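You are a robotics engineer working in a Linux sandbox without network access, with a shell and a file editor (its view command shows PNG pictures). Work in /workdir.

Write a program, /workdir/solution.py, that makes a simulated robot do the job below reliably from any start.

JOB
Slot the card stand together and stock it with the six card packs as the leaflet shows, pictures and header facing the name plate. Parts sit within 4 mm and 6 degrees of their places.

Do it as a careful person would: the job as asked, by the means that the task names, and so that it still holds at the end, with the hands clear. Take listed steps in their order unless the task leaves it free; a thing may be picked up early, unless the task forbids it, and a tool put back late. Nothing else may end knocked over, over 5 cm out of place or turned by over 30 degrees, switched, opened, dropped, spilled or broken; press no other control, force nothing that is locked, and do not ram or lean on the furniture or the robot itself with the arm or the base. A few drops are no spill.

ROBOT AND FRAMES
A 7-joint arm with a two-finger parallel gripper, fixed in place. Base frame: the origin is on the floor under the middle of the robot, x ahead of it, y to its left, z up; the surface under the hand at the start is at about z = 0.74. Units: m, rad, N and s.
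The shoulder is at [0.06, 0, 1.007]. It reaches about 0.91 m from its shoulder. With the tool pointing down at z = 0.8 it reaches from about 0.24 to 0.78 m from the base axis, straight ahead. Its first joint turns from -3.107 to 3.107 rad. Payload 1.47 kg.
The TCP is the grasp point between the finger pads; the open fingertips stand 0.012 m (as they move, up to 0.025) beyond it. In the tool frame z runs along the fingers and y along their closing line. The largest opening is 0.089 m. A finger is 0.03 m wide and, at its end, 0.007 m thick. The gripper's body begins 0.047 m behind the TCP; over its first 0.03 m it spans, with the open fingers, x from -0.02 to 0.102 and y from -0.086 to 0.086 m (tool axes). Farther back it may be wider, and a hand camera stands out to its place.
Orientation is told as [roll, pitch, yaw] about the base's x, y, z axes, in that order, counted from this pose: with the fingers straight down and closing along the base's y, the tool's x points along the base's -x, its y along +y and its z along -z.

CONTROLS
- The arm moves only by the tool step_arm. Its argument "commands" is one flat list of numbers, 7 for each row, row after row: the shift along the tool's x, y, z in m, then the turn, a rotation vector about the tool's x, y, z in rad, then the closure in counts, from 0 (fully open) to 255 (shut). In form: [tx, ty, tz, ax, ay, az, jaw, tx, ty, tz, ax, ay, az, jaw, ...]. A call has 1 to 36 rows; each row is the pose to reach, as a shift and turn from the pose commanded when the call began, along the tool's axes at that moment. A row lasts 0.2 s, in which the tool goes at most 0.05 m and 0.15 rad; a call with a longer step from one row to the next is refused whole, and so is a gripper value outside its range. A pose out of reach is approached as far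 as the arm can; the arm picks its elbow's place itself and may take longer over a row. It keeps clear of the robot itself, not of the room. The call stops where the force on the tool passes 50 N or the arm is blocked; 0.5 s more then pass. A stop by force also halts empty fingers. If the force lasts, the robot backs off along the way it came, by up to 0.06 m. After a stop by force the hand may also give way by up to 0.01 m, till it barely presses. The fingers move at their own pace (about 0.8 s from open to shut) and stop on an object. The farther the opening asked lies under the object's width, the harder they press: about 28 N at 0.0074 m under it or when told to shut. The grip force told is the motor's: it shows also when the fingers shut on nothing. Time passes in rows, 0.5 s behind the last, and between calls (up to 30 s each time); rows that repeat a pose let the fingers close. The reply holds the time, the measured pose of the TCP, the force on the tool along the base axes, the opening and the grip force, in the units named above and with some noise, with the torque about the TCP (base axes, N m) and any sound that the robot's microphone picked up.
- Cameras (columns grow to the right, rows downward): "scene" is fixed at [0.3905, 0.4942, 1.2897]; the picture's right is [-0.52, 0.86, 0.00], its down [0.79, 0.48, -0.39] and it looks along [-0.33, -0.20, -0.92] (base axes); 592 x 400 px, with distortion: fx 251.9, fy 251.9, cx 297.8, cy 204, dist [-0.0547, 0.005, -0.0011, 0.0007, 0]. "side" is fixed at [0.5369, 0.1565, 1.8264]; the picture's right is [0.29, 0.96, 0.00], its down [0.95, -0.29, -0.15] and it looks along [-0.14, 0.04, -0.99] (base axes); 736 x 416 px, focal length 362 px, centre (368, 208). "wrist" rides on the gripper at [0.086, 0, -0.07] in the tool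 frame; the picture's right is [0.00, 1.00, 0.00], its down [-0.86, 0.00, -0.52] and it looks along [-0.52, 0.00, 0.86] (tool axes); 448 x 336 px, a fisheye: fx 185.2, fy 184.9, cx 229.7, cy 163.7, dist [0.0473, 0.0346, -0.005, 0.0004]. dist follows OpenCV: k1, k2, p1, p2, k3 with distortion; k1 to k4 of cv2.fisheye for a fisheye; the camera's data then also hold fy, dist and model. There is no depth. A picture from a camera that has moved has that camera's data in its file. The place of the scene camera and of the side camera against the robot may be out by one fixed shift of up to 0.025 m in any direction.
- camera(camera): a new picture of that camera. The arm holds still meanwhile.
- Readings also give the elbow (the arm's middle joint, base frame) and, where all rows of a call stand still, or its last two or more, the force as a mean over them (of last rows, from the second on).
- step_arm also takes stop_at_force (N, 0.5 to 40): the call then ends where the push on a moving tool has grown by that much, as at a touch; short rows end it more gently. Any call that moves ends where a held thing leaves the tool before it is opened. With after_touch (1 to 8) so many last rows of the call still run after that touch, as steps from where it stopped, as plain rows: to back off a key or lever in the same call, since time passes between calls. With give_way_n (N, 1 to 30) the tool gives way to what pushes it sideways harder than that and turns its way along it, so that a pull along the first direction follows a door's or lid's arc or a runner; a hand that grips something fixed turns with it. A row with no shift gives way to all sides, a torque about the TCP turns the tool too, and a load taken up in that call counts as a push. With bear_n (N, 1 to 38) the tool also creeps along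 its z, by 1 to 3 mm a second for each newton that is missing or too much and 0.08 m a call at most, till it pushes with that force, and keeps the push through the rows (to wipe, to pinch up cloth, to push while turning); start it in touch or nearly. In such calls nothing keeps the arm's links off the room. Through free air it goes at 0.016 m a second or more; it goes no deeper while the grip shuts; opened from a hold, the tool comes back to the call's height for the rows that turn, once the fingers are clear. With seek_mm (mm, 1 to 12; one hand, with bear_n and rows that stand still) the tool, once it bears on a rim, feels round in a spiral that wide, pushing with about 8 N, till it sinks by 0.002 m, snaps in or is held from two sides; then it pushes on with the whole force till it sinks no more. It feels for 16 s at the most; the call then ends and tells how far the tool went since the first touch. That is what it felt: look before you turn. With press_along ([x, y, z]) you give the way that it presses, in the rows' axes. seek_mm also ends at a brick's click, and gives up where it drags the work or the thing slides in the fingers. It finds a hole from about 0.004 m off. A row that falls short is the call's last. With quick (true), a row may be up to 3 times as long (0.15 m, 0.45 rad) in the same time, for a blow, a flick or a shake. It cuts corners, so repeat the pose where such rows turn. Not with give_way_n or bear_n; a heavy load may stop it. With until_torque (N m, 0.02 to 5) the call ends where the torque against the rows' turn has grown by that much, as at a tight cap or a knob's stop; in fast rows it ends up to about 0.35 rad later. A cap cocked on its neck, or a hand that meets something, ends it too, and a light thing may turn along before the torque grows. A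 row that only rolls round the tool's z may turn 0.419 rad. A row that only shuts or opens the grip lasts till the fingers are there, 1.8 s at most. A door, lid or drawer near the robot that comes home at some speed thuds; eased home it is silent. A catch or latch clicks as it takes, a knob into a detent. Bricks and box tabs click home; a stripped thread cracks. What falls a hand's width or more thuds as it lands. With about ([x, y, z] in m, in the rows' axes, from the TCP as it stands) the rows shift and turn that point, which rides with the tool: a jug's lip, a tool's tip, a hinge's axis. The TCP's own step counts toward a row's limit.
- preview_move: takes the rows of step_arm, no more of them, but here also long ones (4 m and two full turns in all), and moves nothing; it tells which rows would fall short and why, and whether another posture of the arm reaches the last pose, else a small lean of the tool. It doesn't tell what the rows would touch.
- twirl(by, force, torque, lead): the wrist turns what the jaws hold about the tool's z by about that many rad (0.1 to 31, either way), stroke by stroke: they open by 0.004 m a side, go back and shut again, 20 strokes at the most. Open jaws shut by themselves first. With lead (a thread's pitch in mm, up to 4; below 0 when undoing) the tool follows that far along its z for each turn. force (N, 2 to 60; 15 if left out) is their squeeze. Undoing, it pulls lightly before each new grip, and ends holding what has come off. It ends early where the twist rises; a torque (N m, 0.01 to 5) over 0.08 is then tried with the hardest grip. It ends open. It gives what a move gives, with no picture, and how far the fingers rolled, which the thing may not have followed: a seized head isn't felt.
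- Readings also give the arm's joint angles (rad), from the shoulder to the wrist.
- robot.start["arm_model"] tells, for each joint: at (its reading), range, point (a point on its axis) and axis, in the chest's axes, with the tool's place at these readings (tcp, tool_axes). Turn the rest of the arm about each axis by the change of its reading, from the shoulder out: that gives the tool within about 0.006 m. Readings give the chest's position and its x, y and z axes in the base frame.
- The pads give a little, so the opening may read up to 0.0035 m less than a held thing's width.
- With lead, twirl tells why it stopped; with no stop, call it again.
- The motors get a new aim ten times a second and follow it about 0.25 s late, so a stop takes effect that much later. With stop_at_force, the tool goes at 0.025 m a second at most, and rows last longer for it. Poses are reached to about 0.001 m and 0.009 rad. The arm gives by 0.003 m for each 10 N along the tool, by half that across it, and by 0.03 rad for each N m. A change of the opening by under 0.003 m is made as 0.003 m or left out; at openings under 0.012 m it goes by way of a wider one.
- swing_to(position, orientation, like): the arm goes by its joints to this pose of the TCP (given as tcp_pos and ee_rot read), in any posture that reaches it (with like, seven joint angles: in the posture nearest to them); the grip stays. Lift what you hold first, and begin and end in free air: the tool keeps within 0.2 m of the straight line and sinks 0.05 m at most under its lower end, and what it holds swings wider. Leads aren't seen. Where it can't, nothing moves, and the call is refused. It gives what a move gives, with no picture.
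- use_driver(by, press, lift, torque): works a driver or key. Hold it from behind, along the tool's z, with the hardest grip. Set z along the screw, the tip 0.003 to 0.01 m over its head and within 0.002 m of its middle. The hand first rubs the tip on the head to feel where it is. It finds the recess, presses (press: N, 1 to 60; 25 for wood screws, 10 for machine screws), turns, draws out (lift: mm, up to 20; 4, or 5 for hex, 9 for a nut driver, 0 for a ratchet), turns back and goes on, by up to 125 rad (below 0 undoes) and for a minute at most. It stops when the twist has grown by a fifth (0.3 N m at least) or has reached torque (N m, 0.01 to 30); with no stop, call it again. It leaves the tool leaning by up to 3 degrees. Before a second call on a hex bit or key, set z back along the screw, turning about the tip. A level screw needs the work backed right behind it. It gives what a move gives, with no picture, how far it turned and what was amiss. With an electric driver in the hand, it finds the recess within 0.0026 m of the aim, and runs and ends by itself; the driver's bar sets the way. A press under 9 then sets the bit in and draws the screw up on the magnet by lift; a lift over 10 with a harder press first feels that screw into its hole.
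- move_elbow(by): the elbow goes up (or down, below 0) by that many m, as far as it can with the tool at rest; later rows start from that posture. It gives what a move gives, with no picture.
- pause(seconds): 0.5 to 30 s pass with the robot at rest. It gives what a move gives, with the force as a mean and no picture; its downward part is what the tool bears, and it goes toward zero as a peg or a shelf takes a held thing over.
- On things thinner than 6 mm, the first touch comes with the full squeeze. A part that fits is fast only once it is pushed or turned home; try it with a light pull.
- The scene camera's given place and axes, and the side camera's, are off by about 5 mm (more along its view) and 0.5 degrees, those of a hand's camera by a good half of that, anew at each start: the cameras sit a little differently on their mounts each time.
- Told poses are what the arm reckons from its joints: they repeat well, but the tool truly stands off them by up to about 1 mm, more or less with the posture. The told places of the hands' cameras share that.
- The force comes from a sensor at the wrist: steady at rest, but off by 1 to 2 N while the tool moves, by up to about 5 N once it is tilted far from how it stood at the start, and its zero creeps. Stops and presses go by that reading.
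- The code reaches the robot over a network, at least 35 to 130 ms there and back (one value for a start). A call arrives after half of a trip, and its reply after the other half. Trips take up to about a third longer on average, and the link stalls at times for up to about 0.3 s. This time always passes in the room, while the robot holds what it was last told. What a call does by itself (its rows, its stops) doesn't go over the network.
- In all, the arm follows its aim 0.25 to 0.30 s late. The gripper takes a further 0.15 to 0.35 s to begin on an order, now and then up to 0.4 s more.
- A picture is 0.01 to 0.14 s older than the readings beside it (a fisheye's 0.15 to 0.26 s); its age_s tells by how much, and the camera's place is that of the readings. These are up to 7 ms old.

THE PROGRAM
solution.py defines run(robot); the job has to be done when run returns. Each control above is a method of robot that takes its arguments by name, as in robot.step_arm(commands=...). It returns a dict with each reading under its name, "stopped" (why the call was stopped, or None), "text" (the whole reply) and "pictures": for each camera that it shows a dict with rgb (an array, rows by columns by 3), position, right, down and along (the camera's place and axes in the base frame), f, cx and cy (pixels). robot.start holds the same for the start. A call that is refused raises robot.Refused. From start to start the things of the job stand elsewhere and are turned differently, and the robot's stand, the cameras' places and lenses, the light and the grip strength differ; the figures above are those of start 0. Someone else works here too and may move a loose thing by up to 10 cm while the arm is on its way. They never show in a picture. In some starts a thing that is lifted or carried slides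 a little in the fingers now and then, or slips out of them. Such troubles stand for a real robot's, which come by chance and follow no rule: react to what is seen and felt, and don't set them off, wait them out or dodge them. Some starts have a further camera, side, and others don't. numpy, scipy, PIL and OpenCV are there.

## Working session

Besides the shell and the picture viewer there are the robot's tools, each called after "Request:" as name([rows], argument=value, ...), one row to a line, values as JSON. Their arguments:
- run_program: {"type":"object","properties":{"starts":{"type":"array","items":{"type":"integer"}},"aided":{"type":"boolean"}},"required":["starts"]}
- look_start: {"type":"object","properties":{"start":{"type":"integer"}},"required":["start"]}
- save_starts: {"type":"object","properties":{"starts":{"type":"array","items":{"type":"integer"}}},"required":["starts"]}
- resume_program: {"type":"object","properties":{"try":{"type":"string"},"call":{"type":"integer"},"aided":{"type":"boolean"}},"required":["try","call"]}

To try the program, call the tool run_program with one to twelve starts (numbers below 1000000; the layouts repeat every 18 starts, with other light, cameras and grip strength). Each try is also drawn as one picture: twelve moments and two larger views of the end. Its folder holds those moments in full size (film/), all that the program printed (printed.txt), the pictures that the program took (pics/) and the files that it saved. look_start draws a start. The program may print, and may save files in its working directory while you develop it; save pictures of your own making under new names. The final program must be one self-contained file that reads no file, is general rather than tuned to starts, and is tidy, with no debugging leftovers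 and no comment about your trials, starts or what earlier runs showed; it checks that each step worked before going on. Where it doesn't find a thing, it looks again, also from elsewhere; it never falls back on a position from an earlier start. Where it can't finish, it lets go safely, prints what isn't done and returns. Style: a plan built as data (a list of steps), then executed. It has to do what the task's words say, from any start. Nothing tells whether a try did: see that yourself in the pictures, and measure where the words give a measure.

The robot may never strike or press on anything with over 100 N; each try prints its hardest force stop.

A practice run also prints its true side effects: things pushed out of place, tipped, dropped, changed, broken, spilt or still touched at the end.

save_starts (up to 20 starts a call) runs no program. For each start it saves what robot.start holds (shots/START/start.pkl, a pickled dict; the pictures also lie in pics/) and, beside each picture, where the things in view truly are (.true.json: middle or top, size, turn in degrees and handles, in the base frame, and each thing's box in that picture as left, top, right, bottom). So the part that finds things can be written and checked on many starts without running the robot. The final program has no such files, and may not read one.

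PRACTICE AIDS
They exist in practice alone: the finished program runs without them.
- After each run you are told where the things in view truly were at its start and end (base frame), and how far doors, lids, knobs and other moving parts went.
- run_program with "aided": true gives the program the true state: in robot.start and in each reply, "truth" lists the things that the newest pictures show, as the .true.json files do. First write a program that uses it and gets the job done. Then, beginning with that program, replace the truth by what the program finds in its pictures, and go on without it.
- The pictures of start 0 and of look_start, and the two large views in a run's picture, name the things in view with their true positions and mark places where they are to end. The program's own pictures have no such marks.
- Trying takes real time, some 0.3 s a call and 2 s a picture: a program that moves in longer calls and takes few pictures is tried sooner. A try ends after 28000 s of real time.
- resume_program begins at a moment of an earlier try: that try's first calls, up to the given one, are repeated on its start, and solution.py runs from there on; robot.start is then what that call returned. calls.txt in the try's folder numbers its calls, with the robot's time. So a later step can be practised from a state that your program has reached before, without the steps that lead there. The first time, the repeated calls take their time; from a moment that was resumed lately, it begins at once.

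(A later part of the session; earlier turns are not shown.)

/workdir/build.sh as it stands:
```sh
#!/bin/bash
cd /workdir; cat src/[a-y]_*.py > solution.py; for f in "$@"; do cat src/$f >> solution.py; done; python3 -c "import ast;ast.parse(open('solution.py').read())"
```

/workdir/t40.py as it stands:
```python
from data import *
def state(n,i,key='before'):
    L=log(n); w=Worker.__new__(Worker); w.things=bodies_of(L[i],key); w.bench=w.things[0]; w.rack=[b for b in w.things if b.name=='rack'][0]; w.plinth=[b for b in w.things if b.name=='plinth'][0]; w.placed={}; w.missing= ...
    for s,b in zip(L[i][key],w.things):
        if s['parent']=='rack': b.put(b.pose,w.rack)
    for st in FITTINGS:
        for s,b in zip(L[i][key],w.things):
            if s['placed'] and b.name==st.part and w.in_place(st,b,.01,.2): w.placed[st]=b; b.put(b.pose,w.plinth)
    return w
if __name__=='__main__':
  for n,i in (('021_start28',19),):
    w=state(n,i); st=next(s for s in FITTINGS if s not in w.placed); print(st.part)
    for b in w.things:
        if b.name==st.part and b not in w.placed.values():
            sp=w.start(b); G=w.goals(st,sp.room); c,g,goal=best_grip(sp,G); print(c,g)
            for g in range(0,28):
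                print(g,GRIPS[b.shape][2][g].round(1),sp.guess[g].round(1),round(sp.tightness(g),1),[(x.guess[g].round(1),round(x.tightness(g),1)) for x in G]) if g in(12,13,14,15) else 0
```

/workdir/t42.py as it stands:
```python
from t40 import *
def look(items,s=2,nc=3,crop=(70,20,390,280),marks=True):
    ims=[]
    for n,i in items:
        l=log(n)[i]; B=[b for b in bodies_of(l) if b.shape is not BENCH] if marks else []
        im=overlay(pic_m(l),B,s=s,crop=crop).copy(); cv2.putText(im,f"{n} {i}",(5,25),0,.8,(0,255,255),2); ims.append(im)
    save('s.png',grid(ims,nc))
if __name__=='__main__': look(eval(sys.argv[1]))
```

```bash
cd /workdir; diff -r src_bak_ctx8 src | grep -v '^---' | cut -c1-160 | head -120
```

```text
diff -r src_bak_ctx8/d_finder.py src/d_finder.py
6a7
> GOOD_FIT, FAIR_FIT = 0.76, 0.66
334c335
<     """Looks for a thing, first where hinted, and puts it where it fits the pictures best. Tells if it fits well."""
>     """Looks for a thing, first where hinted, and puts it where it fits the pictures best. Tells how well it fits."""
357c358
<         if way and max(trials)[1] < 0.76:
>         if way and max(trials)[1] < GOOD_FIT:
364c365
<     return max(trials)[1] > 0.66
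>     return max(trials)[1]
diff -r src_bak_ctx8/f_grips.py src/f_grips.py
38c38
<             found += grips(boxes, axis, rim / MM, (tilt,), (18,), cost=2 + np.linalg.norm(rim - middle) / 0.06)
>             found += grips(boxes, axis, rim / MM, (tilt,), (18, 11), cost=2 + np.linalg.norm(rim - middle) / 0.06)
diff -r src_bak_ctx8/g_arm.py src/g_arm.py
25a26,29
>     def weight(self):
>         return -self.reading["ft_force"][2]
> 
>     @property
diff -r src_bak_ctx8/h_plan.py src/h_plan.py
18c18
<     *(Step("install", f"{kind} pack", (42 * side, y, z + 43), (1.5 * side, 0, 2.5), ((0, -30, 62), (0, 0, 62)))
>     *(Step("install", f"{kind} pack", (42 * side, y, z + 43), (1.5 * side, 0, 2.5), ((0, -12, 62), (0, 0, 62)))
diff -r src_bak_ctx8/i_eyes.py src/i_eyes.py
169,170c169,170
<     def locate(self, pictures):
<         """Searches these pictures for what is missing, for as long as that finds more."""
>     def locate(self, pictures, least):
>         """Searches these pictures for what is missing, for as long as that finds more that fits well enough."""
176c176
<                 if find(sights, family, self.things, self.hints(body)):
>                 if find(sights, family, self.things, self.hints(body)) >= least:
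194,197c194,201
<         """Locates what is missing. While something is not found, looks round the targets, then over the whole bench."""
<         self.locate(pictures)
<         further = [functools.partial(self.circle, target, (-150, -50, 50, 150)) for target in targets]
<         for more in further + [functools.partial(self.tour, spins) for spins in ((-30, 0, 30), (-120, 120))]:
>         """Locates what is missing. While something is not found, looks round the targets, then over the whole bench.
> 
>         A fair fit will do only after the last look.
>         """
>         self.locate(pictures, GOOD_FIT)
>         looks = [functools.partial(self.circle, target, (-150, -50, 50, 150)) for target in targets]
>         looks += [functools.partial(self.tour, spins) for spins in ((-30, 0, 30), (-120, 120))]
>         for look in looks:
199,200c203,204
<                 pictures = pictures + more()
<                 self.locate(pictures)
>                 pictures = pictures + look()
>                 self.locate(pictures, FAIR_FIT if look is looks[-1] else GOOD_FIT)
diff -r src_bak_ctx8/j_worker.py src/j_worker.py
144a145
>         unloaded = arm.weight
156c157,161
<         if arm.feel(shift(z=0.018) @ arm.aim, 12):
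>         self.straighten()
>         low = arm.aim
>         if arm.feel(shift(z=0.018) @ low, 12) or arm.weight > unloaded + 3:
>             arm.move(low, 0.02)
>             arm.holding = None
158a164,171
> 
>     def straighten(self):
>         """Turns a panel that leans a little upright on its foot, as it would bind in a slot."""
>         pose, shape = self.held.pose, self.held.shape
>         normal, points = pose[:3, shape.boxes[0, 1].argmin()], apply(pose, shape.points)
>         if shape in STANCES and 2 * DEG < abs(normal[2]) < 8 * DEG:
>             foot = shift(*points[points[:, 2].argmin()] + 0.006 * Z)
>             self.arm.move(foot @ turn(np.cross(Z, normal), normal[2]) @ inverse(foot) @ self.arm.aim, 0.02)
diff -r src_bak_ctx8/z_dev.py src/z_dev.py
14c14
<     note('  find', b.name, r, len(sights), f'{share(v):.2f}/{v[1].sum():.0f} {time.process_time() - t:.0f}s', fmt(b.pose)); return r
>     note('  find', b.name, r > .66, len(sights), f'{share(v):.2f}/{v[1].sum():.0f} {time.process_time() - t:.0f}s', fmt(b.pose), f'sound {r:.2f}'); return r
diff -r src_bak_ctx8/z_resume.py src/z_resume.py
2c2
< STATE = {'state': [{'name': 'bench', 'shape': 'BENCH', 'pose': [[0.7155647037211732, 0.6985464585755411, 3.1999006618637524e-10, 0.6189958148460676], [-0.6985
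> STATE = {'state': [{'name': 'bench', 'shape': 'BENCH', 'pose': [[0.7142749149125591, 0.6998652341177234, -1.8855496573166126e-10, 0.5444614068710167], [-0.699
```

```bash
cd /workdir; d=runs/051_start123; sed -n '236,268p' $d/detail.txt | cut -c1-200; python3 t42.py "[('051_start123',i) for i in (121,122,127,128,129,130)]"; cp -r src src_bak_ctx10
```

```text
  feel True -1.3 -0.0 -3.6 0.2 0.2 0.3 | 0.2 -0.2 1.2
120 t1107 put strawberry pack 0.99/145 d[-0.6 0.4 -2.3 -0.4 -0.1 -0.1] hand[-0.4 0.5 0.4] tall rail:0.31
move strawberry pack final w76 lean 0>0
121 t1114 take strawberry pack 0.99/144 d[-0.3 -0.7 0.1 0.0 0.0 -0.4] hand[-0.5 -0.4 0.4] 
  feel False 0.4 0.2 0.5 0.1 0.0 0.1 | 0.2 0.3 0.5
122 t1120 take strawberry pack 0.74/198 d[0.3 -0.5 -1.4 -0.4 0.0 0.1] hand[-0.2 -0.4 -0.1] 
** t1120 #123 TROUBLE the fingers missed the strawberry pack strawberry pack z0.834
   at ['attempt', 'install', 'advance', 'shift_part', 'shift_part', 'take']
** lose strawberry pack
  feel False 0.3 0.1 -0.7 0.1 -0.1 0.1 | -0.2 0.2 0.2
adjust 3 #126 0.0 -0.4 -1.8 -0.0 0.0 0.1 rack:0.60 tall:0.93 tall:0.80 left:0.93 head:0.90 plin:0.94 stra:0.97 sunf:0.98 rose:0.97 rose:0.97 shel:0.33 shel:0.40 shel:0.94 righ:0.78 low :0.96 sunf:0.98
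  find strawberry pack True 3 0.96/215 0s [ 560.7  -82.1  783.1    0.    -0.1 -157.4] sound 0.89
adjust 3 #126 0.0 -0.4 -1.8 -0.0 0.0 0.1 rack:0.60 tall:0.93 tall:0.76 left:0.92 head:0.90 plin:0.94 stra:0.97 sunf:0.97 rose:0.97 rose:0.97 shel:0.33 shel:0.50 shel:0.91 righ:0.78 low :0.97 sunf:0.98
move strawberry pack final w76 lean 0>0
126 t1150 take strawberry pack 0.99/183 d[0.0 -0.2 0.1 -0.2 0.0 -0.1] hand[-0.2 -0.2 0.7] 
  feel False 0.2 0.4 -0.1 0.2 -0.1 0.1 | 0.0 0.5 0.7
127 t1156 take strawberry pack 0.90/197 d[0.2 0.7 -1.1 0.3 -0.0 0.1] hand[0.0 0.1 0.0] 
  feel False 0.1 -0.3 -0.5 -0.2 0.2 0.1 | -0.2 0.6 0.5
128 t1167 measure_load strawberry pack 0.97/196 d[0.2 0.5 -0.6 -0.3 -0.1 0.1] hand[-0.9 -0.8 0.6] 
  feel False 0.1 0.4 -0.2 -0.1 0.2 0.2 | -0.2 0.5 0.1
129 t1170 measure_load strawberry pack 0.97/199 d[-0.3 0.9 -1.2 -0.5 -0.2 0.0] hand[-0.8 -0.6 0.3] 
** t1173 #130 TROUBLE the part slipped out of the fingers strawberry pack z0.898
   at ['attempt', 'install', 'advance', 'shift_part', 'shift_part', 'put', 'go_down', 'feel2', 'feel', '<genexpr>', 'send']
** lose strawberry pack
  feel False -0.4 0.4 0.0 -0.2 0.0 0.1 | -0.5 0.9 0.9
adjust 3 #133 0.0 -0.4 -1.8 -0.0 0.0 0.1 rack:0.98 tall:0.83 tall:0.85 left:0.63 head:0.96 plin:0.96 stra:0.97 sunf:0.99 rose:0.99 rose:0.98 shel:0.56 shel:0.62 shel:0.57 righ:0.84 low :0.93 sunf:0.98
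  find strawberry pack True 3 0.95/126 0s [498.3 139.2 812.7  -0.1  -0.1  46.2] sound 0.83
adjust 3 #133 0.0 -0.4 -1.8 -0.0 0.0 0.1 rack:0.98 tall:0.85 tall:0.86 left:0.70 head:0.97 plin:0.97 stra:0.98 sunf:0.99 rose:0.99 rose:0.99 shel:0.52 shel:0.67 shel:0.61 righ:0.92 low :0.93 sunf:0.98
adjust 3 #136 0.0 -0.4 -1.8 -0.0 0.0 0.1 rack:0.98 tall:0.88 tall:0.69 left:0.88 head:0.98 plin:0.97 stra:0.94 sunf:0.98 rose:0.97 rose:0.96 shel:0.53 shel:0.58 shel:0.42 righ:0.85 low :0.94 sunf:0.98
adjust 3 #136 0.0 -0.4 -1.8 -0.0 0.0 0.1 rack:0.98 tall:0.90 tall:0.68 left:0.89 head:0.98 plin:0.97 stra:0.94 sunf:0.97 rose:0.98 rose:0.97 shel:0.53 shel:0.55 shel:0.42 righ:0.90 low :0.94 sunf:0.98
  feel False 0.1 -0.1 -0.2 0.1 0.1 -0.1 | -0.1 0.7 0.9
final left side [ 0.6 -0.4  1.2 -0.2  0.3 -0.3]
final right side [-0.1  0.3  0.3  0.1  0.   0. ]
```

View /workdir/v/s.png

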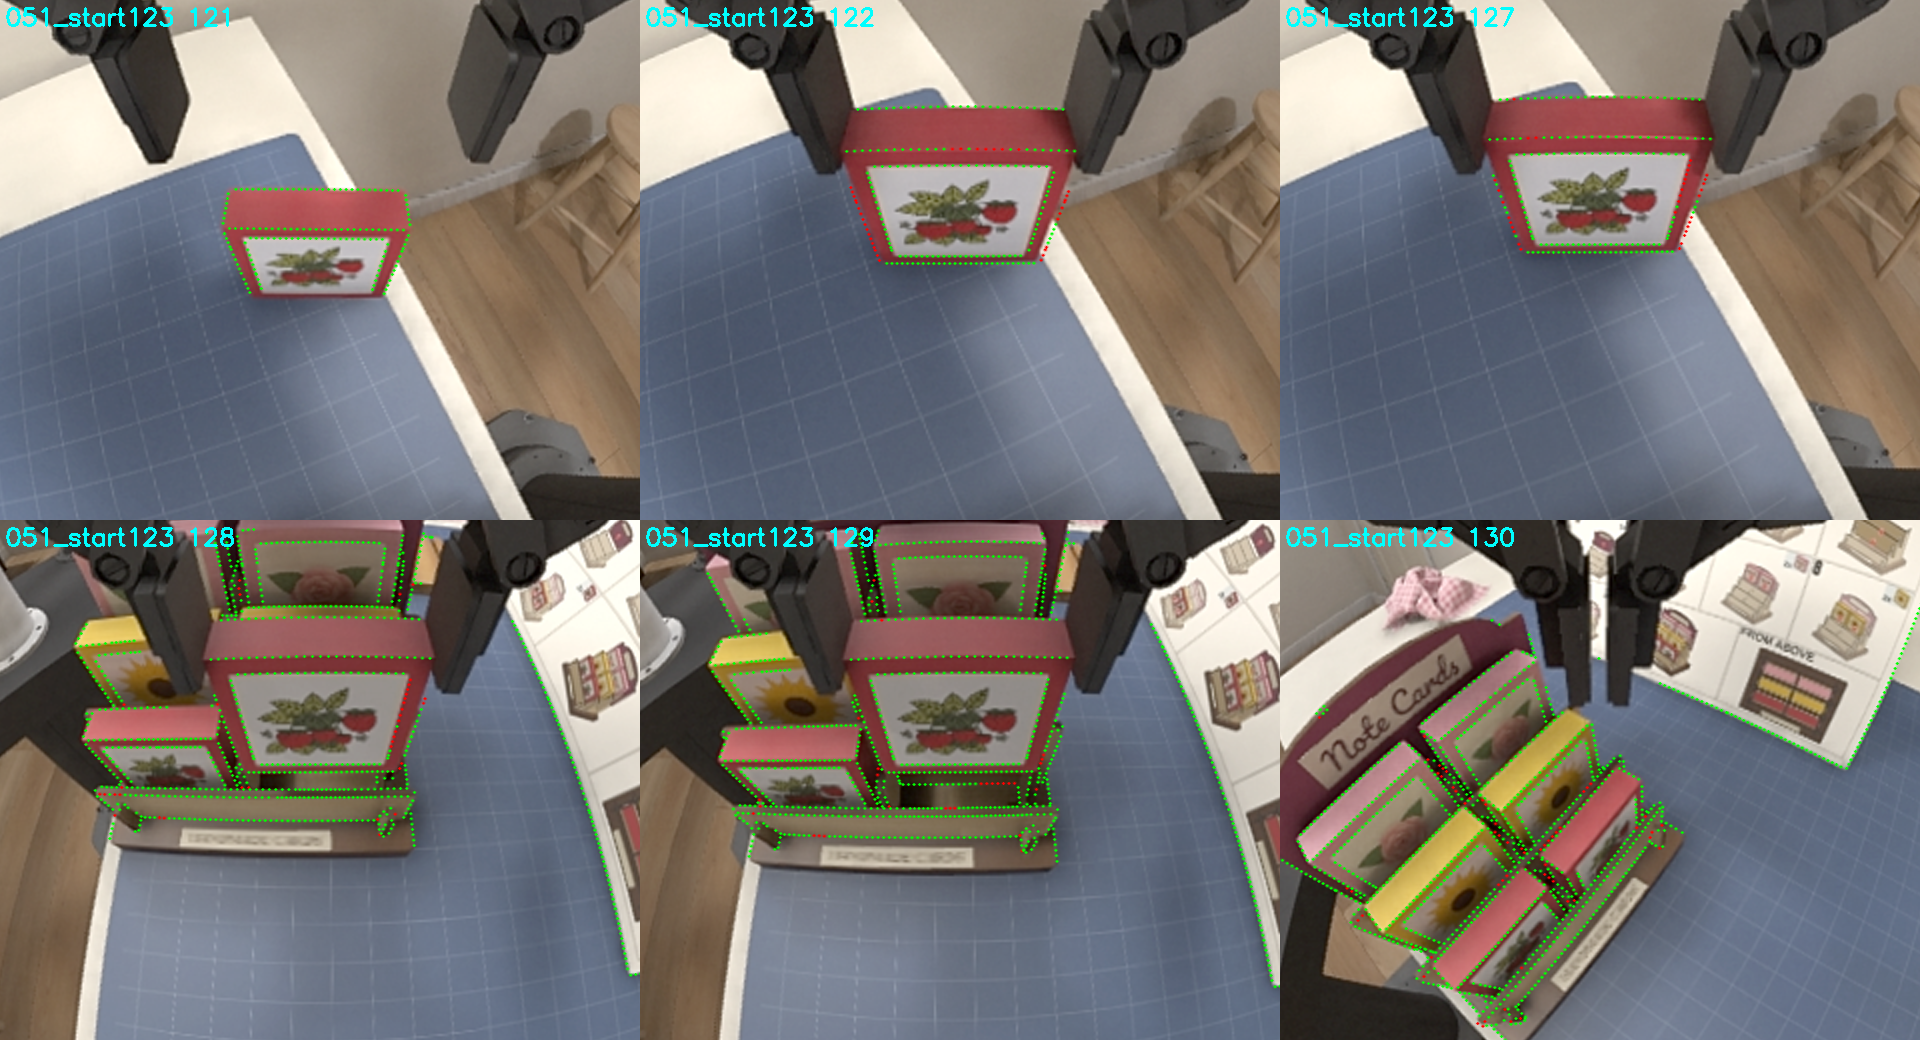

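```bash
cd /workdir; ./build.sh z_dev.py z_drop2.py
```

```text
(no output)
```

Request:
run_program(starts=[94,95,96,97], aided=true)

```text
start 94: the program ran to its end; ended at 308 s after 150 calls; force stops 0; side effects: none; picture: runs/052_start94/film.png
truly, at the start (base frame, m): stand plinth middle [0.495, 0.265, 0.755], turned 56.0 degrees; stepped side middle [0.368, 0.431, 0.824], turned -135.0 degrees; stepped side middle [0.412, 0.475, 0.824], turned -135.0 degrees; low rail middle [0.272, 0.335, 0.771], turned -45.0 degrees; tall rail middle [0.304, 0.366, 0.788], turned -45.0 degrees; tall rail middle [0.336, 0.398, 0.788], turned -45.0 degrees; header panel middle [0.448, 0.512, 0.814], turned -45.0 degrees; divided shelf middle [0.768, 0.124, 0.772], turned -45.0 degrees; strawberry card pack middle [0.63, 0.07, 0.784], turned -42.0 degrees; strawberry card pack middle [0.632, -0.038, 0.784], turned -115.0 degrees; divided shelf middle [0.881, 0.161, 0.772], turned 17.0 degrees; sunflower card pack middle [0.757, 0.035, 0.784], turned -42.0 degrees; sunflower card pack middle [0.757, -0.036, 0.784], turned 126.0 degrees; divided shelf middle [0.679, 0.247, 0.772], turned 44.0 degrees; rose card pack middle [0.676, 0.116, 0.784], turned -42.0 degrees; rose card pack middle [0.722, -0.096, 0.784], turned -129.0 degrees
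truly, at the end (base frame, m): stand plinth middle [0.495, 0.265, 0.755], turned 55.0 degrees; stepped side middle [0.449, 0.199, 0.825], turned 55.0 degrees; stepped side middle [0.541, 0.332, 0.825], turned 55.0 degrees; low rail middle [0.272, 0.334, 0.771], turned -45.0 degrees; tall rail middle [0.306, 0.368, 0.788], turned -45.0 degrees; tall rail middle [0.337, 0.4, 0.788], turned -45.0 degrees; header panel middle [0.449, 0.512, 0.814], turned -45.0 degrees; divided shelf middle [0.768, 0.124, 0.772], turned -45.0 degrees; strawberry card pack middle [0.63, 0.07, 0.784], turned -42.0 degrees; strawberry card pack middle [0.632, -0.038, 0.784], turned -115.0 degrees; divided shelf middle [0.555, 0.11, 0.772], turned -105.0 degrees; sunflower card pack middle [0.757, 0.035, 0.784], turned -42.0 degrees; sunflower card pack middle [0.757, -0.036, 0.784], turned 126.0 degrees; divided shelf middle [0.679, 0.247, 0.772], turned 44.0 degrees; rose card pack middle [0.676, 0.116, 0.784], turned -42.0 degrees; rose card pack middle [0.722, -0.096, 0.784], turned -129.0 degrees
Not in place: low rail, tall rail, tall rail, header, shelf, shelf, shelf, rose pack, rose pack, sunflower pack, sunflower pack, strawberry pack, strawberry pack
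move shelf aside w29 lean 35>35; t131 #17 TROUBLE test drop left side z0.978; lose left side; move left side aside w5 lean 43>0; t196 #26 TROUBLE the part slipped out of the fingers left side z0.937; lose left side; t283 #36 TROUBLE test drop right side z0.893; lose right side | worst 1.2

start 95: the program ran to its end; ended at 706 s after 233 calls; force stops 0; side effects: stand side right on the floor; picture: runs/052_start95/film.png
truly, at the start (base frame, m): stand plinth middle [0.395, 0.319, 0.755], turned -155.0 degrees; stepped side middle [0.259, 0.5, 0.824], turned -135.0 degrees; stepped side middle [0.303, 0.543, 0.824], turned -135.0 degrees; low rail middle [0.163, 0.403, 0.771], turned -45.0 degrees; tall rail middle [0.194, 0.435, 0.788], turned -45.0 degrees; tall rail middle [0.226, 0.467, 0.788], turned -45.0 degrees; header panel middle [0.339, 0.58, 0.814], turned -45.0 degrees; divided shelf middle [0.63, 0.2, 0.772], turned 146.0 degrees; strawberry card pack middle [0.52, 0.138, 0.784], turned -42.0 degrees; strawberry card pack middle [0.615, -0.035, 0.784], turned 113.0 degrees; divided shelf middle [0.704, 0.237, 0.772], turned -45.0 degrees; sunflower card pack middle [0.789, 0.26, 0.784], turned -92.0 degrees; sunflower card pack middle [0.474, 0.092, 0.784], turned -49.0 degrees; divided shelf middle [0.523, 0.41, 0.772], turned -45.0 degrees; rose card pack middle [0.566, 0.184, 0.784], turned -42.0 degrees; rose card pack middle [0.73, 0.078, 0.784], turned -153.0 degrees
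truly, at the end (base frame, m): stand plinth middle [0.395, 0.319, 0.755], turned -155.0 degrees; stepped side middle [0.469, 0.353, 0.825], turned -155.0 degrees; stepped side middle [0.247, 0.128, 0.02], turned -153.0 degrees; low rail middle [0.163, 0.403, 0.771], turned -45.0 degrees; tall rail middle [0.194, 0.435, 0.788], turned -45.0 degrees; tall rail middle [0.226, 0.467, 0.788], turned -45.0 degrees; header panel middle [0.339, 0.58, 0.814], turned -45.0 degrees; divided shelf middle [0.63, 0.2, 0.772], turned 146.0 degrees; strawberry card pack middle [0.52, 0.138, 0.784], turned -42.0 degrees; strawberry card pack middle [0.615, -0.035, 0.784], turned 113.0 degrees; divided shelf middle [0.704, 0.237, 0.772], turned -45.0 degrees; sunflower card pack middle [0.789, 0.26, 0.784], turned -92.0 degrees; sunflower card pack middle [0.474, 0.092, 0.784], turned -49.0 degrees; divided shelf middle [0.523, 0.41, 0.772], turned -45.0 degrees; rose card pack middle [0.566, 0.184, 0.784], turned -42.0 degrees; rose card pack middle [0.73, 0.078, 0.784], turned -153.0 degrees
Traceback (most recent call last):
  File "solution.py", line 2162, in run
    try: _run(robot)
         ~~~~^^^^^^^
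  File "solution.py", line 2078, in run
    trouble = worker.attempt(step)
  File "solution.py", line 2188, in attempt
    return super().attempt(step)
           ~~~~~~~~~~~~~~~^^^^^^
  File "solution.py", line 2061, in attempt
    self.take_stock(self.plinth.pose[:3, 3] if self.focus is None else self.focus)
    ~~~~~~~~~~~~~~~^^^^^^^^^^^^^^^^^^^^^^^^^^^^^^^^^^^^^^^^^^^^^^^^^^^^^^^^^^^^^^^
  File "solution.py", line 2191, in take_stock
    if self.fails > 4: raise RuntimeError('gave up')
                       ^^^^^^^^^^^^^^^^^^^^^^^^^^^^^
RuntimeError: gave up

t97 #13 TROUBLE test drop left side z0.948; lose left side; move left side aside w76 lean 0>0; move left side aside w76 lean 55>35; t248 #31 TROUBLE test drop right side z0.962; lose right side; t392 #50 TROUBLE no right side can be taken None z1.034; t573 #69 TROUBLE no right side can be taken None z1.034; t623 #72 TROUBLE no right side can be taken None z0.988; t672 #75 TROUBLE no right side can be taken None z0.990 | worst 0.4

start 96: the program ran to its end; ended at 241 s after 122 calls; force stops 0; side effects: none; picture: runs/052_start96/film.png
truly, at the start (base frame, m): stand plinth middle [0.391, 0.175, 0.755], turned 149.0 degrees; stepped side middle [0.287, 0.416, 0.824], turned -135.0 degrees; stepped side middle [0.331, 0.46, 0.824], turned -135.0 degrees; low rail middle [0.191, 0.32, 0.771], turned -45.0 degrees; tall rail middle [0.222, 0.351, 0.788], turned -45.0 degrees; tall rail middle [0.254, 0.383, 0.788], turned -45.0 degrees; header panel middle [0.368, 0.496, 0.814], turned -45.0 degrees; divided shelf middle [0.685, 0.107, 0.772], turned -45.0 degrees; strawberry card pack middle [0.604, 0.064, 0.784], turned -114.0 degrees; strawberry card pack middle [0.598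, -0.092, 0.784], turned 120.0 degrees; divided shelf middle [0.731, 0.153, 0.772], turned -45.0 degrees; sunflower card pack middle [0.747, -0.021, 0.784], turned 48.0 degrees; sunflower card pack middle [0.674, 0.001, 0.784], turned 131.0 degrees; divided shelf middle [0.551, 0.326, 0.772], turned -45.0 degrees; rose card pack middle [0.798, 0.154, 0.784], turned 126.0 degrees; rose card pack middle [0.542, 0.0, 0.784], turned -63.0 degrees
truly, at the end (base frame, m): stand plinth middle [0.391, 0.175, 0.755], turned 149.0 degrees; stepped side middle [0.465, 0.141, 0.831], turned 149.0 degrees; stepped side middle [0.322, 0.217, 0.825], turned 149.0 degrees; low rail middle [0.19, 0.32, 0.771], turned -45.0 degrees; tall rail middle [0.222, 0.351, 0.788], turned -45.0 degrees; tall rail middle [0.25, 0.384, 0.788], turned -45.0 degrees; header panel middle [0.367, 0.496, 0.814], turned -45.0 degrees; divided shelf middle [0.685, 0.107, 0.772], turned -45.0 degrees; strawberry card pack middle [0.604, 0.064, 0.784], turned -114.0 degrees; strawberry card pack middle [0.598, -0.092, 0.784], turned 120.0 degrees; divided shelf middle [0.731, 0.153, 0.772], turned -45.0 degrees; sunflower card pack middle [0.747, -0.021, 0.784], turned 48.0 degrees; sunflower card pack middle [0.674, 0.001, 0.784], turned 131.0 degrees; divided shelf middle [0.551, 0.326, 0.772], turned -45.0 degrees; rose card pack middle [0.798, 0.154, 0.784], turned 126.0 degrees; rose card pack middle [0.542, 0.0, 0.784], turned -63.0 degrees
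Not in place: low rail, tall rail, tall rail, header, shelf, shelf, shelf, rose pack, rose pack, sunflower pack, sunflower pack, strawberry pack, strawberry pack
t96 #13 TROUBLE test drop left side z0.977; lose left side; t172 #23 TROUBLE test drop right side z0.948; lose right side | worst 0.7

start 97: the program ran to its end; ended at 264 s after 123 calls; force stops 0; side effects: none; picture: runs/052_start97/film.png
truly, at the start (base frame, m): stand plinth middle [0.486, 0.253, 0.755], turned -41.0 degrees; stepped side middle [0.39, 0.484, 0.824], turned -137.0 degrees; stepped side middle [0.435, 0.527, 0.824], turned -137.0 degrees; low rail middle [0.291, 0.39, 0.771], turned -47.0 degrees; tall rail middle [0.323, 0.421, 0.788], turned -47.0 degrees; tall rail middle [0.356, 0.452, 0.788], turned -47.0 degrees; header panel middle [0.472, 0.562, 0.814], turned -47.0 degrees; divided shelf middle [0.78, 0.165, 0.772], turned -47.0 degrees; strawberry card pack middle [0.863, 0.063, 0.784], turned 7.0 degrees; strawberry card pack middle [0.634, 0.015, 0.784], turned -52.0 degrees; divided shelf middle [0.91, 0.187, 0.772], turned -93.0 degrees; sunflower card pack middle [0.696, 0.067, 0.784], turned 43.0 degrees; sunflower card pack middle [0.676, 0.145, 0.784], turned -143.0 degrees; divided shelf middle [0.604, 0.38, 0.772], turned 91.0 degrees; rose card pack middle [0.685, -0.096, 0.784], turned 124.0 degrees; rose card pack middle [0.741, -0.053, 0.784], turned 55.0 degrees
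truly, at the end (base frame, m): stand plinth middle [0.486, 0.253, 0.755], turned -42.0 degrees; stepped side middle [0.425, 0.306, 0.825], turned -41.0 degrees; stepped side middle [0.546, 0.199, 0.825], turned -42.0 degrees; low rail middle [0.291, 0.39, 0.771], turned -47.0 degrees; tall rail middle [0.323, 0.421, 0.788], turned -47.0 degrees; tall rail middle [0.356, 0.452, 0.788], turned -47.0 degrees; header panel middle [0.472, 0.562, 0.814], turned -47.0 degrees; divided shelf middle [0.78, 0.165, 0.772], turned -47.0 degrees; strawberry card pack middle [0.863, 0.063, 0.784], turned 7.0 degrees; strawberry card pack middle [0.634, 0.015, 0.784], turned -52.0 degrees; divided shelf middle [0.718, 0.299, 0.772], turned -17.0 degrees; sunflower card pack middle [0.696, 0.067, 0.784], turned 43.0 degrees; sunflower card pack middle [0.676, 0.145, 0.784], turned -143.0 degrees; divided shelf middle [0.604, 0.38, 0.772], turned 91.0 degrees; rose card pack middle [0.685, -0.096, 0.784], turned 124.0 degrees; rose card pack middle [0.741, -0.053, 0.784], turned 55.0 degrees
Not in place: low rail, tall rail, tall rail, header, shelf, shelf, shelf, rose pack, rose pack, sunflower pack, sunflower pack, strawberry pack, strawberry pack
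move shelf aside w4 lean 45>45; t132 #17 TROUBLE test drop left side z0.976; lose left side; t205 #26 TROUBLE test drop right side z1.023; lose right side | worst 1.0
```

```bash
cd /workdir; grep -v '>>' runs/052_start96/detail.txt | tail -n +16 | cut -c1-210
```

```text
  feel False 0.1 -0.4 0.1 -0.2 0.0 0.1 | -0.2 0.4 -0.4
12 t88 take left side 0.91/97 d[-0.1 0.1 -0.1 0.0 -0.0 -0.1] hand[0.7 -0.1 0.4] 
  feel False 0.3 0.1 0.5 -0.2 0.0 0.1 | -0.1 0.0 -0.9
** t96 #13 TROUBLE test drop left side z0.977
   at ['attempt', 'install', 'advance', 'shift_part', 'shift_part', 'put', 'go']
** lose left side
  feel False -0.4 0.0 0.6 -0.1 0.1 0.1 | -0.2 -0.1 -0.6
adjust 3 #16 2.2 2.2 -6.3 -0.1 -0.0 0.0 rack:0.93 low :0.86 tall:0.65 tall:0.76 righ:0.93 head:0.81 plin:0.75 stra:0.98 stra:0.94 sunf:0.60 sunf:0.88 rose:0.00 rose:0.93 shel:0.60 shel:0.94 shel:0.93
  find left side True 3 0.98/322 2s [394.8 266.  766.5 -65.7  25.1 125.7] sound 0.90
adjust 3 #16 2.2 2.2 -6.3 -0.1 -0.0 0.0 rack:0.98 low :0.83 tall:0.88 tall:0.80 righ:0.93 head:0.79 plin:0.97 stra:0.97 stra:0.94 sunf:0.60 sunf:0.88 rose:0.00 rose:0.91 shel:0.60 shel:0.94 shel:0.93 left:0.95
move left side final w5 lean 55>0
16 t128 take left side 0.95/127 d[-0.0 0.3 -0.3 -0.0 -0.1 0.0] hand[-0.6 1.0 1.2] 
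  feel False 0.9 -0.0 0.9 0.2 -0.2 0.0 | -1.4 0.3 1.5
17 t133 take left side 0.85/138 d[-0.8 -0.1 -0.6 0.1 0.0 -0.7] hand[-0.2 2.3 -0.1] tall rail:0.21
  feel False 0.0 0.2 0.5 0.3 0.2 -0.3 | -1.1 0.1 1.2
18 t142 measure_load left side 0.82/134 d[0.5 -0.0 -0.8 -0.0 -0.0 0.4] hand[-0.4 0.6 0.0] tall rail:0.41
  feel True -0.2 1.2 -14.8 0.1 -0.1 -0.1 | -0.4 -0.8 0.4
  feel True 0.3 0.8 -8.8 -0.1 0.3 -0.0 | -0.3 -0.4 1.0
19 t149 measure_load left side 0.89/132 d[0.6 -0.0 -0.1 -0.0 -0.1 0.5] hand[-0.5 0.7 0.1] tall rail:0.44
  feel True 0.4 0.3 -5.7 -0.1 0.3 -0.1 | -0.1 -0.1 -0.5
20 t156 put left side 0.91/127 d[0.2 0.1 -0.7 -0.1 -0.1 -0.3] hand[-0.5 0.4 -0.2] tall rail:0.48
move right side final w5 lean 0>0
21 t161 take right side 0.87/150 d[-0.1 0.4 0.1 -0.4 -0.0 0.1] hand[-0.8 0.4 0.7] 
  feel False -0.6 0.2 0.0 -0.0 0.2 -0.2 | -0.3 0.0 0.0
22 t166 take right side 0.94/97 d[-0.1 0.1 -0.1 0.0 -0.1 0.1] hand[0.3 -0.0 0.4] tall rail:0.47
  feel False -0.7 0.2 -0.7 -0.1 0.2 0.4 | -0.3 -0.2 -0.6
** t172 #23 TROUBLE test drop right side z0.948
   at ['attempt', 'install', 'advance', 'shift_part', 'shift_part', 'put', 'go']
** lose right side
  feel False -0.1 0.1 -0.7 0.1 -0.0 0.1 | -0.2 -0.1 -0.4
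adjust 3 #26 2.2 2.2 -6.3 -0.1 -0.0 0.0 rack:0.68 low :0.89 tall:0.81 tall:0.62 head:0.89 plin:0.94 stra:0.96 stra:0.78 sunf:0.73 sunf:0.87 rose:0.96 rose:0.88 shel:0.87 shel:0.92 shel:0.94 left:0.39
  find right side True 3 0.93/306 4s [ 352.7  435.5  764.9   68.5   29.9 -119.7] sound 0.88
adjust 3 #26 2.2 2.2 -6.3 -0.1 -0.0 0.0 rack:0.95 low :0.87 tall:0.87 tall:0.82 head:0.89 plin:0.95 stra:0.96 stra:0.78 sunf:0.73 sunf:0.87 rose:0.96 rose:0.88 shel:0.89 shel:0.93 shel:0.94 left:0.37 righ:0.93
move right side final w22 lean 25>35
26 t207 take right side 0.90/214 d[0.7 -0.1 -0.5 -0.2 0.0 0.4] hand[-1.1 -0.3 0.4] tall rail:0.56
  feel False 0.3 0.7 0.1 0.2 0.0 0.0 | 0.2 0.5 0.2
27 t211 take right side 0.79/203 d[0.3 -0.1 0.2 0.1 -0.2 -0.0] hand[-0.9 -0.5 -0.3] shelf:0.79
  feel False -0.1 0.3 0.1 0.2 -0.0 0.0 | 0.0 0.5 -0.2
28 t220 measure_load right side 0.86/226 d[-0.2 0.0 -0.0 0.2 0.1 -0.0] hand[0.9 -0.1 1.5] 
  feel True 8.4 0.1 -12.0 0.1 0.1 0.1 | 0.6 -0.1 -1.0
  feel True 1.1 1.2 -2.0 -0.2 0.1 -0.1 | 0.9 -0.4 -0.7
29 t228 measure_load right side 0.83/216 d[0.2 -0.0 0.9 0.2 -0.3 -0.0] hand[0.9 0.1 1.0] 
  feel True 3.6 0.1 -5.3 -0.1 -0.2 -0.1 | 1.2 -1.1 -0.4
30 t234 put right side 0.86/199 d[-0.3 0.6 0.7 0.3 -0.0 -0.3] hand[0.9 -0.2 0.8] 
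  feel False 0.2 0.0 0.0 -0.1 -0.2 -0.0 | 0.1 -0.2 -1.0
final left side [ 0.1 -0.3 -0.7  0.3 -0.2 -0.3]
final right side [-0.3  0.6  0.7  0.3 -0.  -0.3]
```

View /workdir/runs/052_start96/film.png

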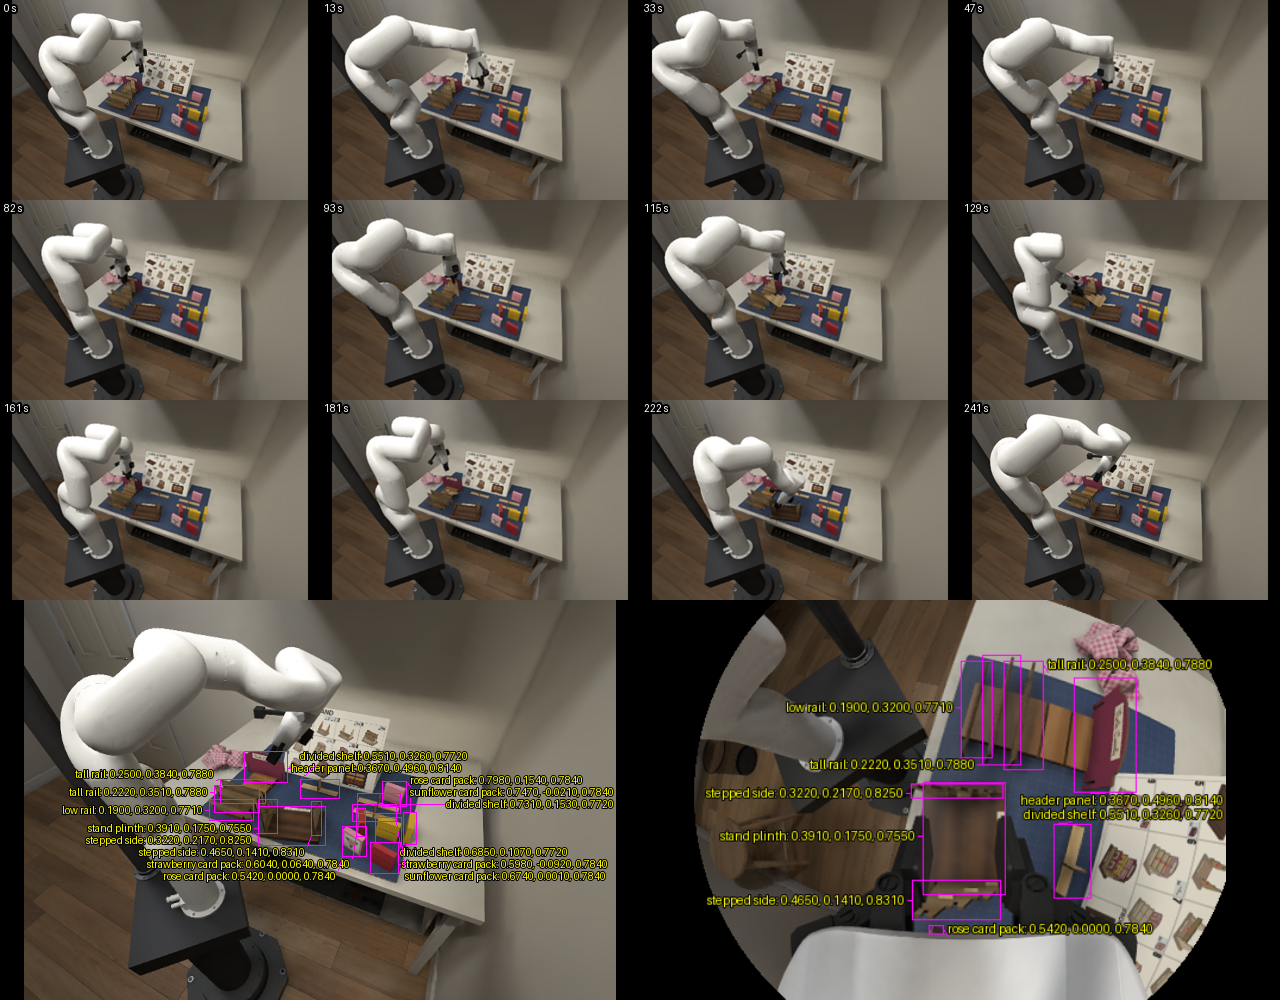

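```bash
cd /workdir; cat > t81.py <<'E'
from t42 import *
L=log('052_start96')
for i in range(18,len(L)):
    print(i,L[i]['tag'],[(t['centre'],t['tilt'],t['foot_top_z']) for t in L[i]['truth'] or [] if 'side' in t['name']])
look([('052_start96',i) for i in (19,20,23,24,25,30)],crop=(40,10,420,300))
E
python3 t81.py | cut -c1-220
```

```text
18 measure_load [([0.461, 0.133, 0.837], 2, [0.762, 0.912]), ([0.331, 0.46, 0.824], 0, [0.752, 0.896])]
19 measure_load [([0.458, 0.139, 0.85], 0, [0.777, 0.922]), ([0.331, 0.46, 0.824], 0, [0.752, 0.896])]
20 put [([0.465, 0.141, 0.831], 7, [0.751, 0.911]), ([0.331, 0.46, 0.824], 0, [0.752, 0.896])]
21 take [([0.465, 0.141, 0.831], 7, [0.751, 0.911]), ([0.331, 0.46, 0.824], 0, [0.752, 0.896])]
22 take [([0.465, 0.141, 0.831], 7, [0.751, 0.911]), ([0.331, 0.46, 0.824], 0, [0.752, 0.897])]
23 take_stock [([0.465, 0.141, 0.831], 7, [0.751, 0.911]), ([0.31, 0.393, 0.802], 60, [0.76, 0.844])]
24 take_stock [([0.465, 0.141, 0.831], 7, [0.751, 0.911]), ([0.31, 0.393, 0.802], 60, [0.76, 0.844])]
25 take_stock [([0.465, 0.141, 0.831], 7, [0.751, 0.911]), ([0.31, 0.393, 0.802], 60, [0.76, 0.844])]
26 take [([0.465, 0.141, 0.831], 7, [0.751, 0.911]), ([0.31, 0.393, 0.802], 60, [0.76, 0.844])]
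27 take [([0.465, 0.141, 0.831], 7, [0.751, 0.911]), ([0.31, 0.394, 0.802], 60, [0.761, 0.844])]
28 measure_load [([0.465, 0.141, 0.831], 7, [0.751, 0.911]), ([0.322, 0.217, 0.845], 0, [0.773, 0.917])]
29 measure_load [([0.465, 0.141, 0.831], 7, [0.751, 0.911]), ([0.318, 0.219, 0.847], 0, [0.775, 0.92])]
30 put [([0.465, 0.141, 0.831], 7, [0.751, 0.911]), ([0.322, 0.217, 0.825], 0, [0.752, 0.897])]
```

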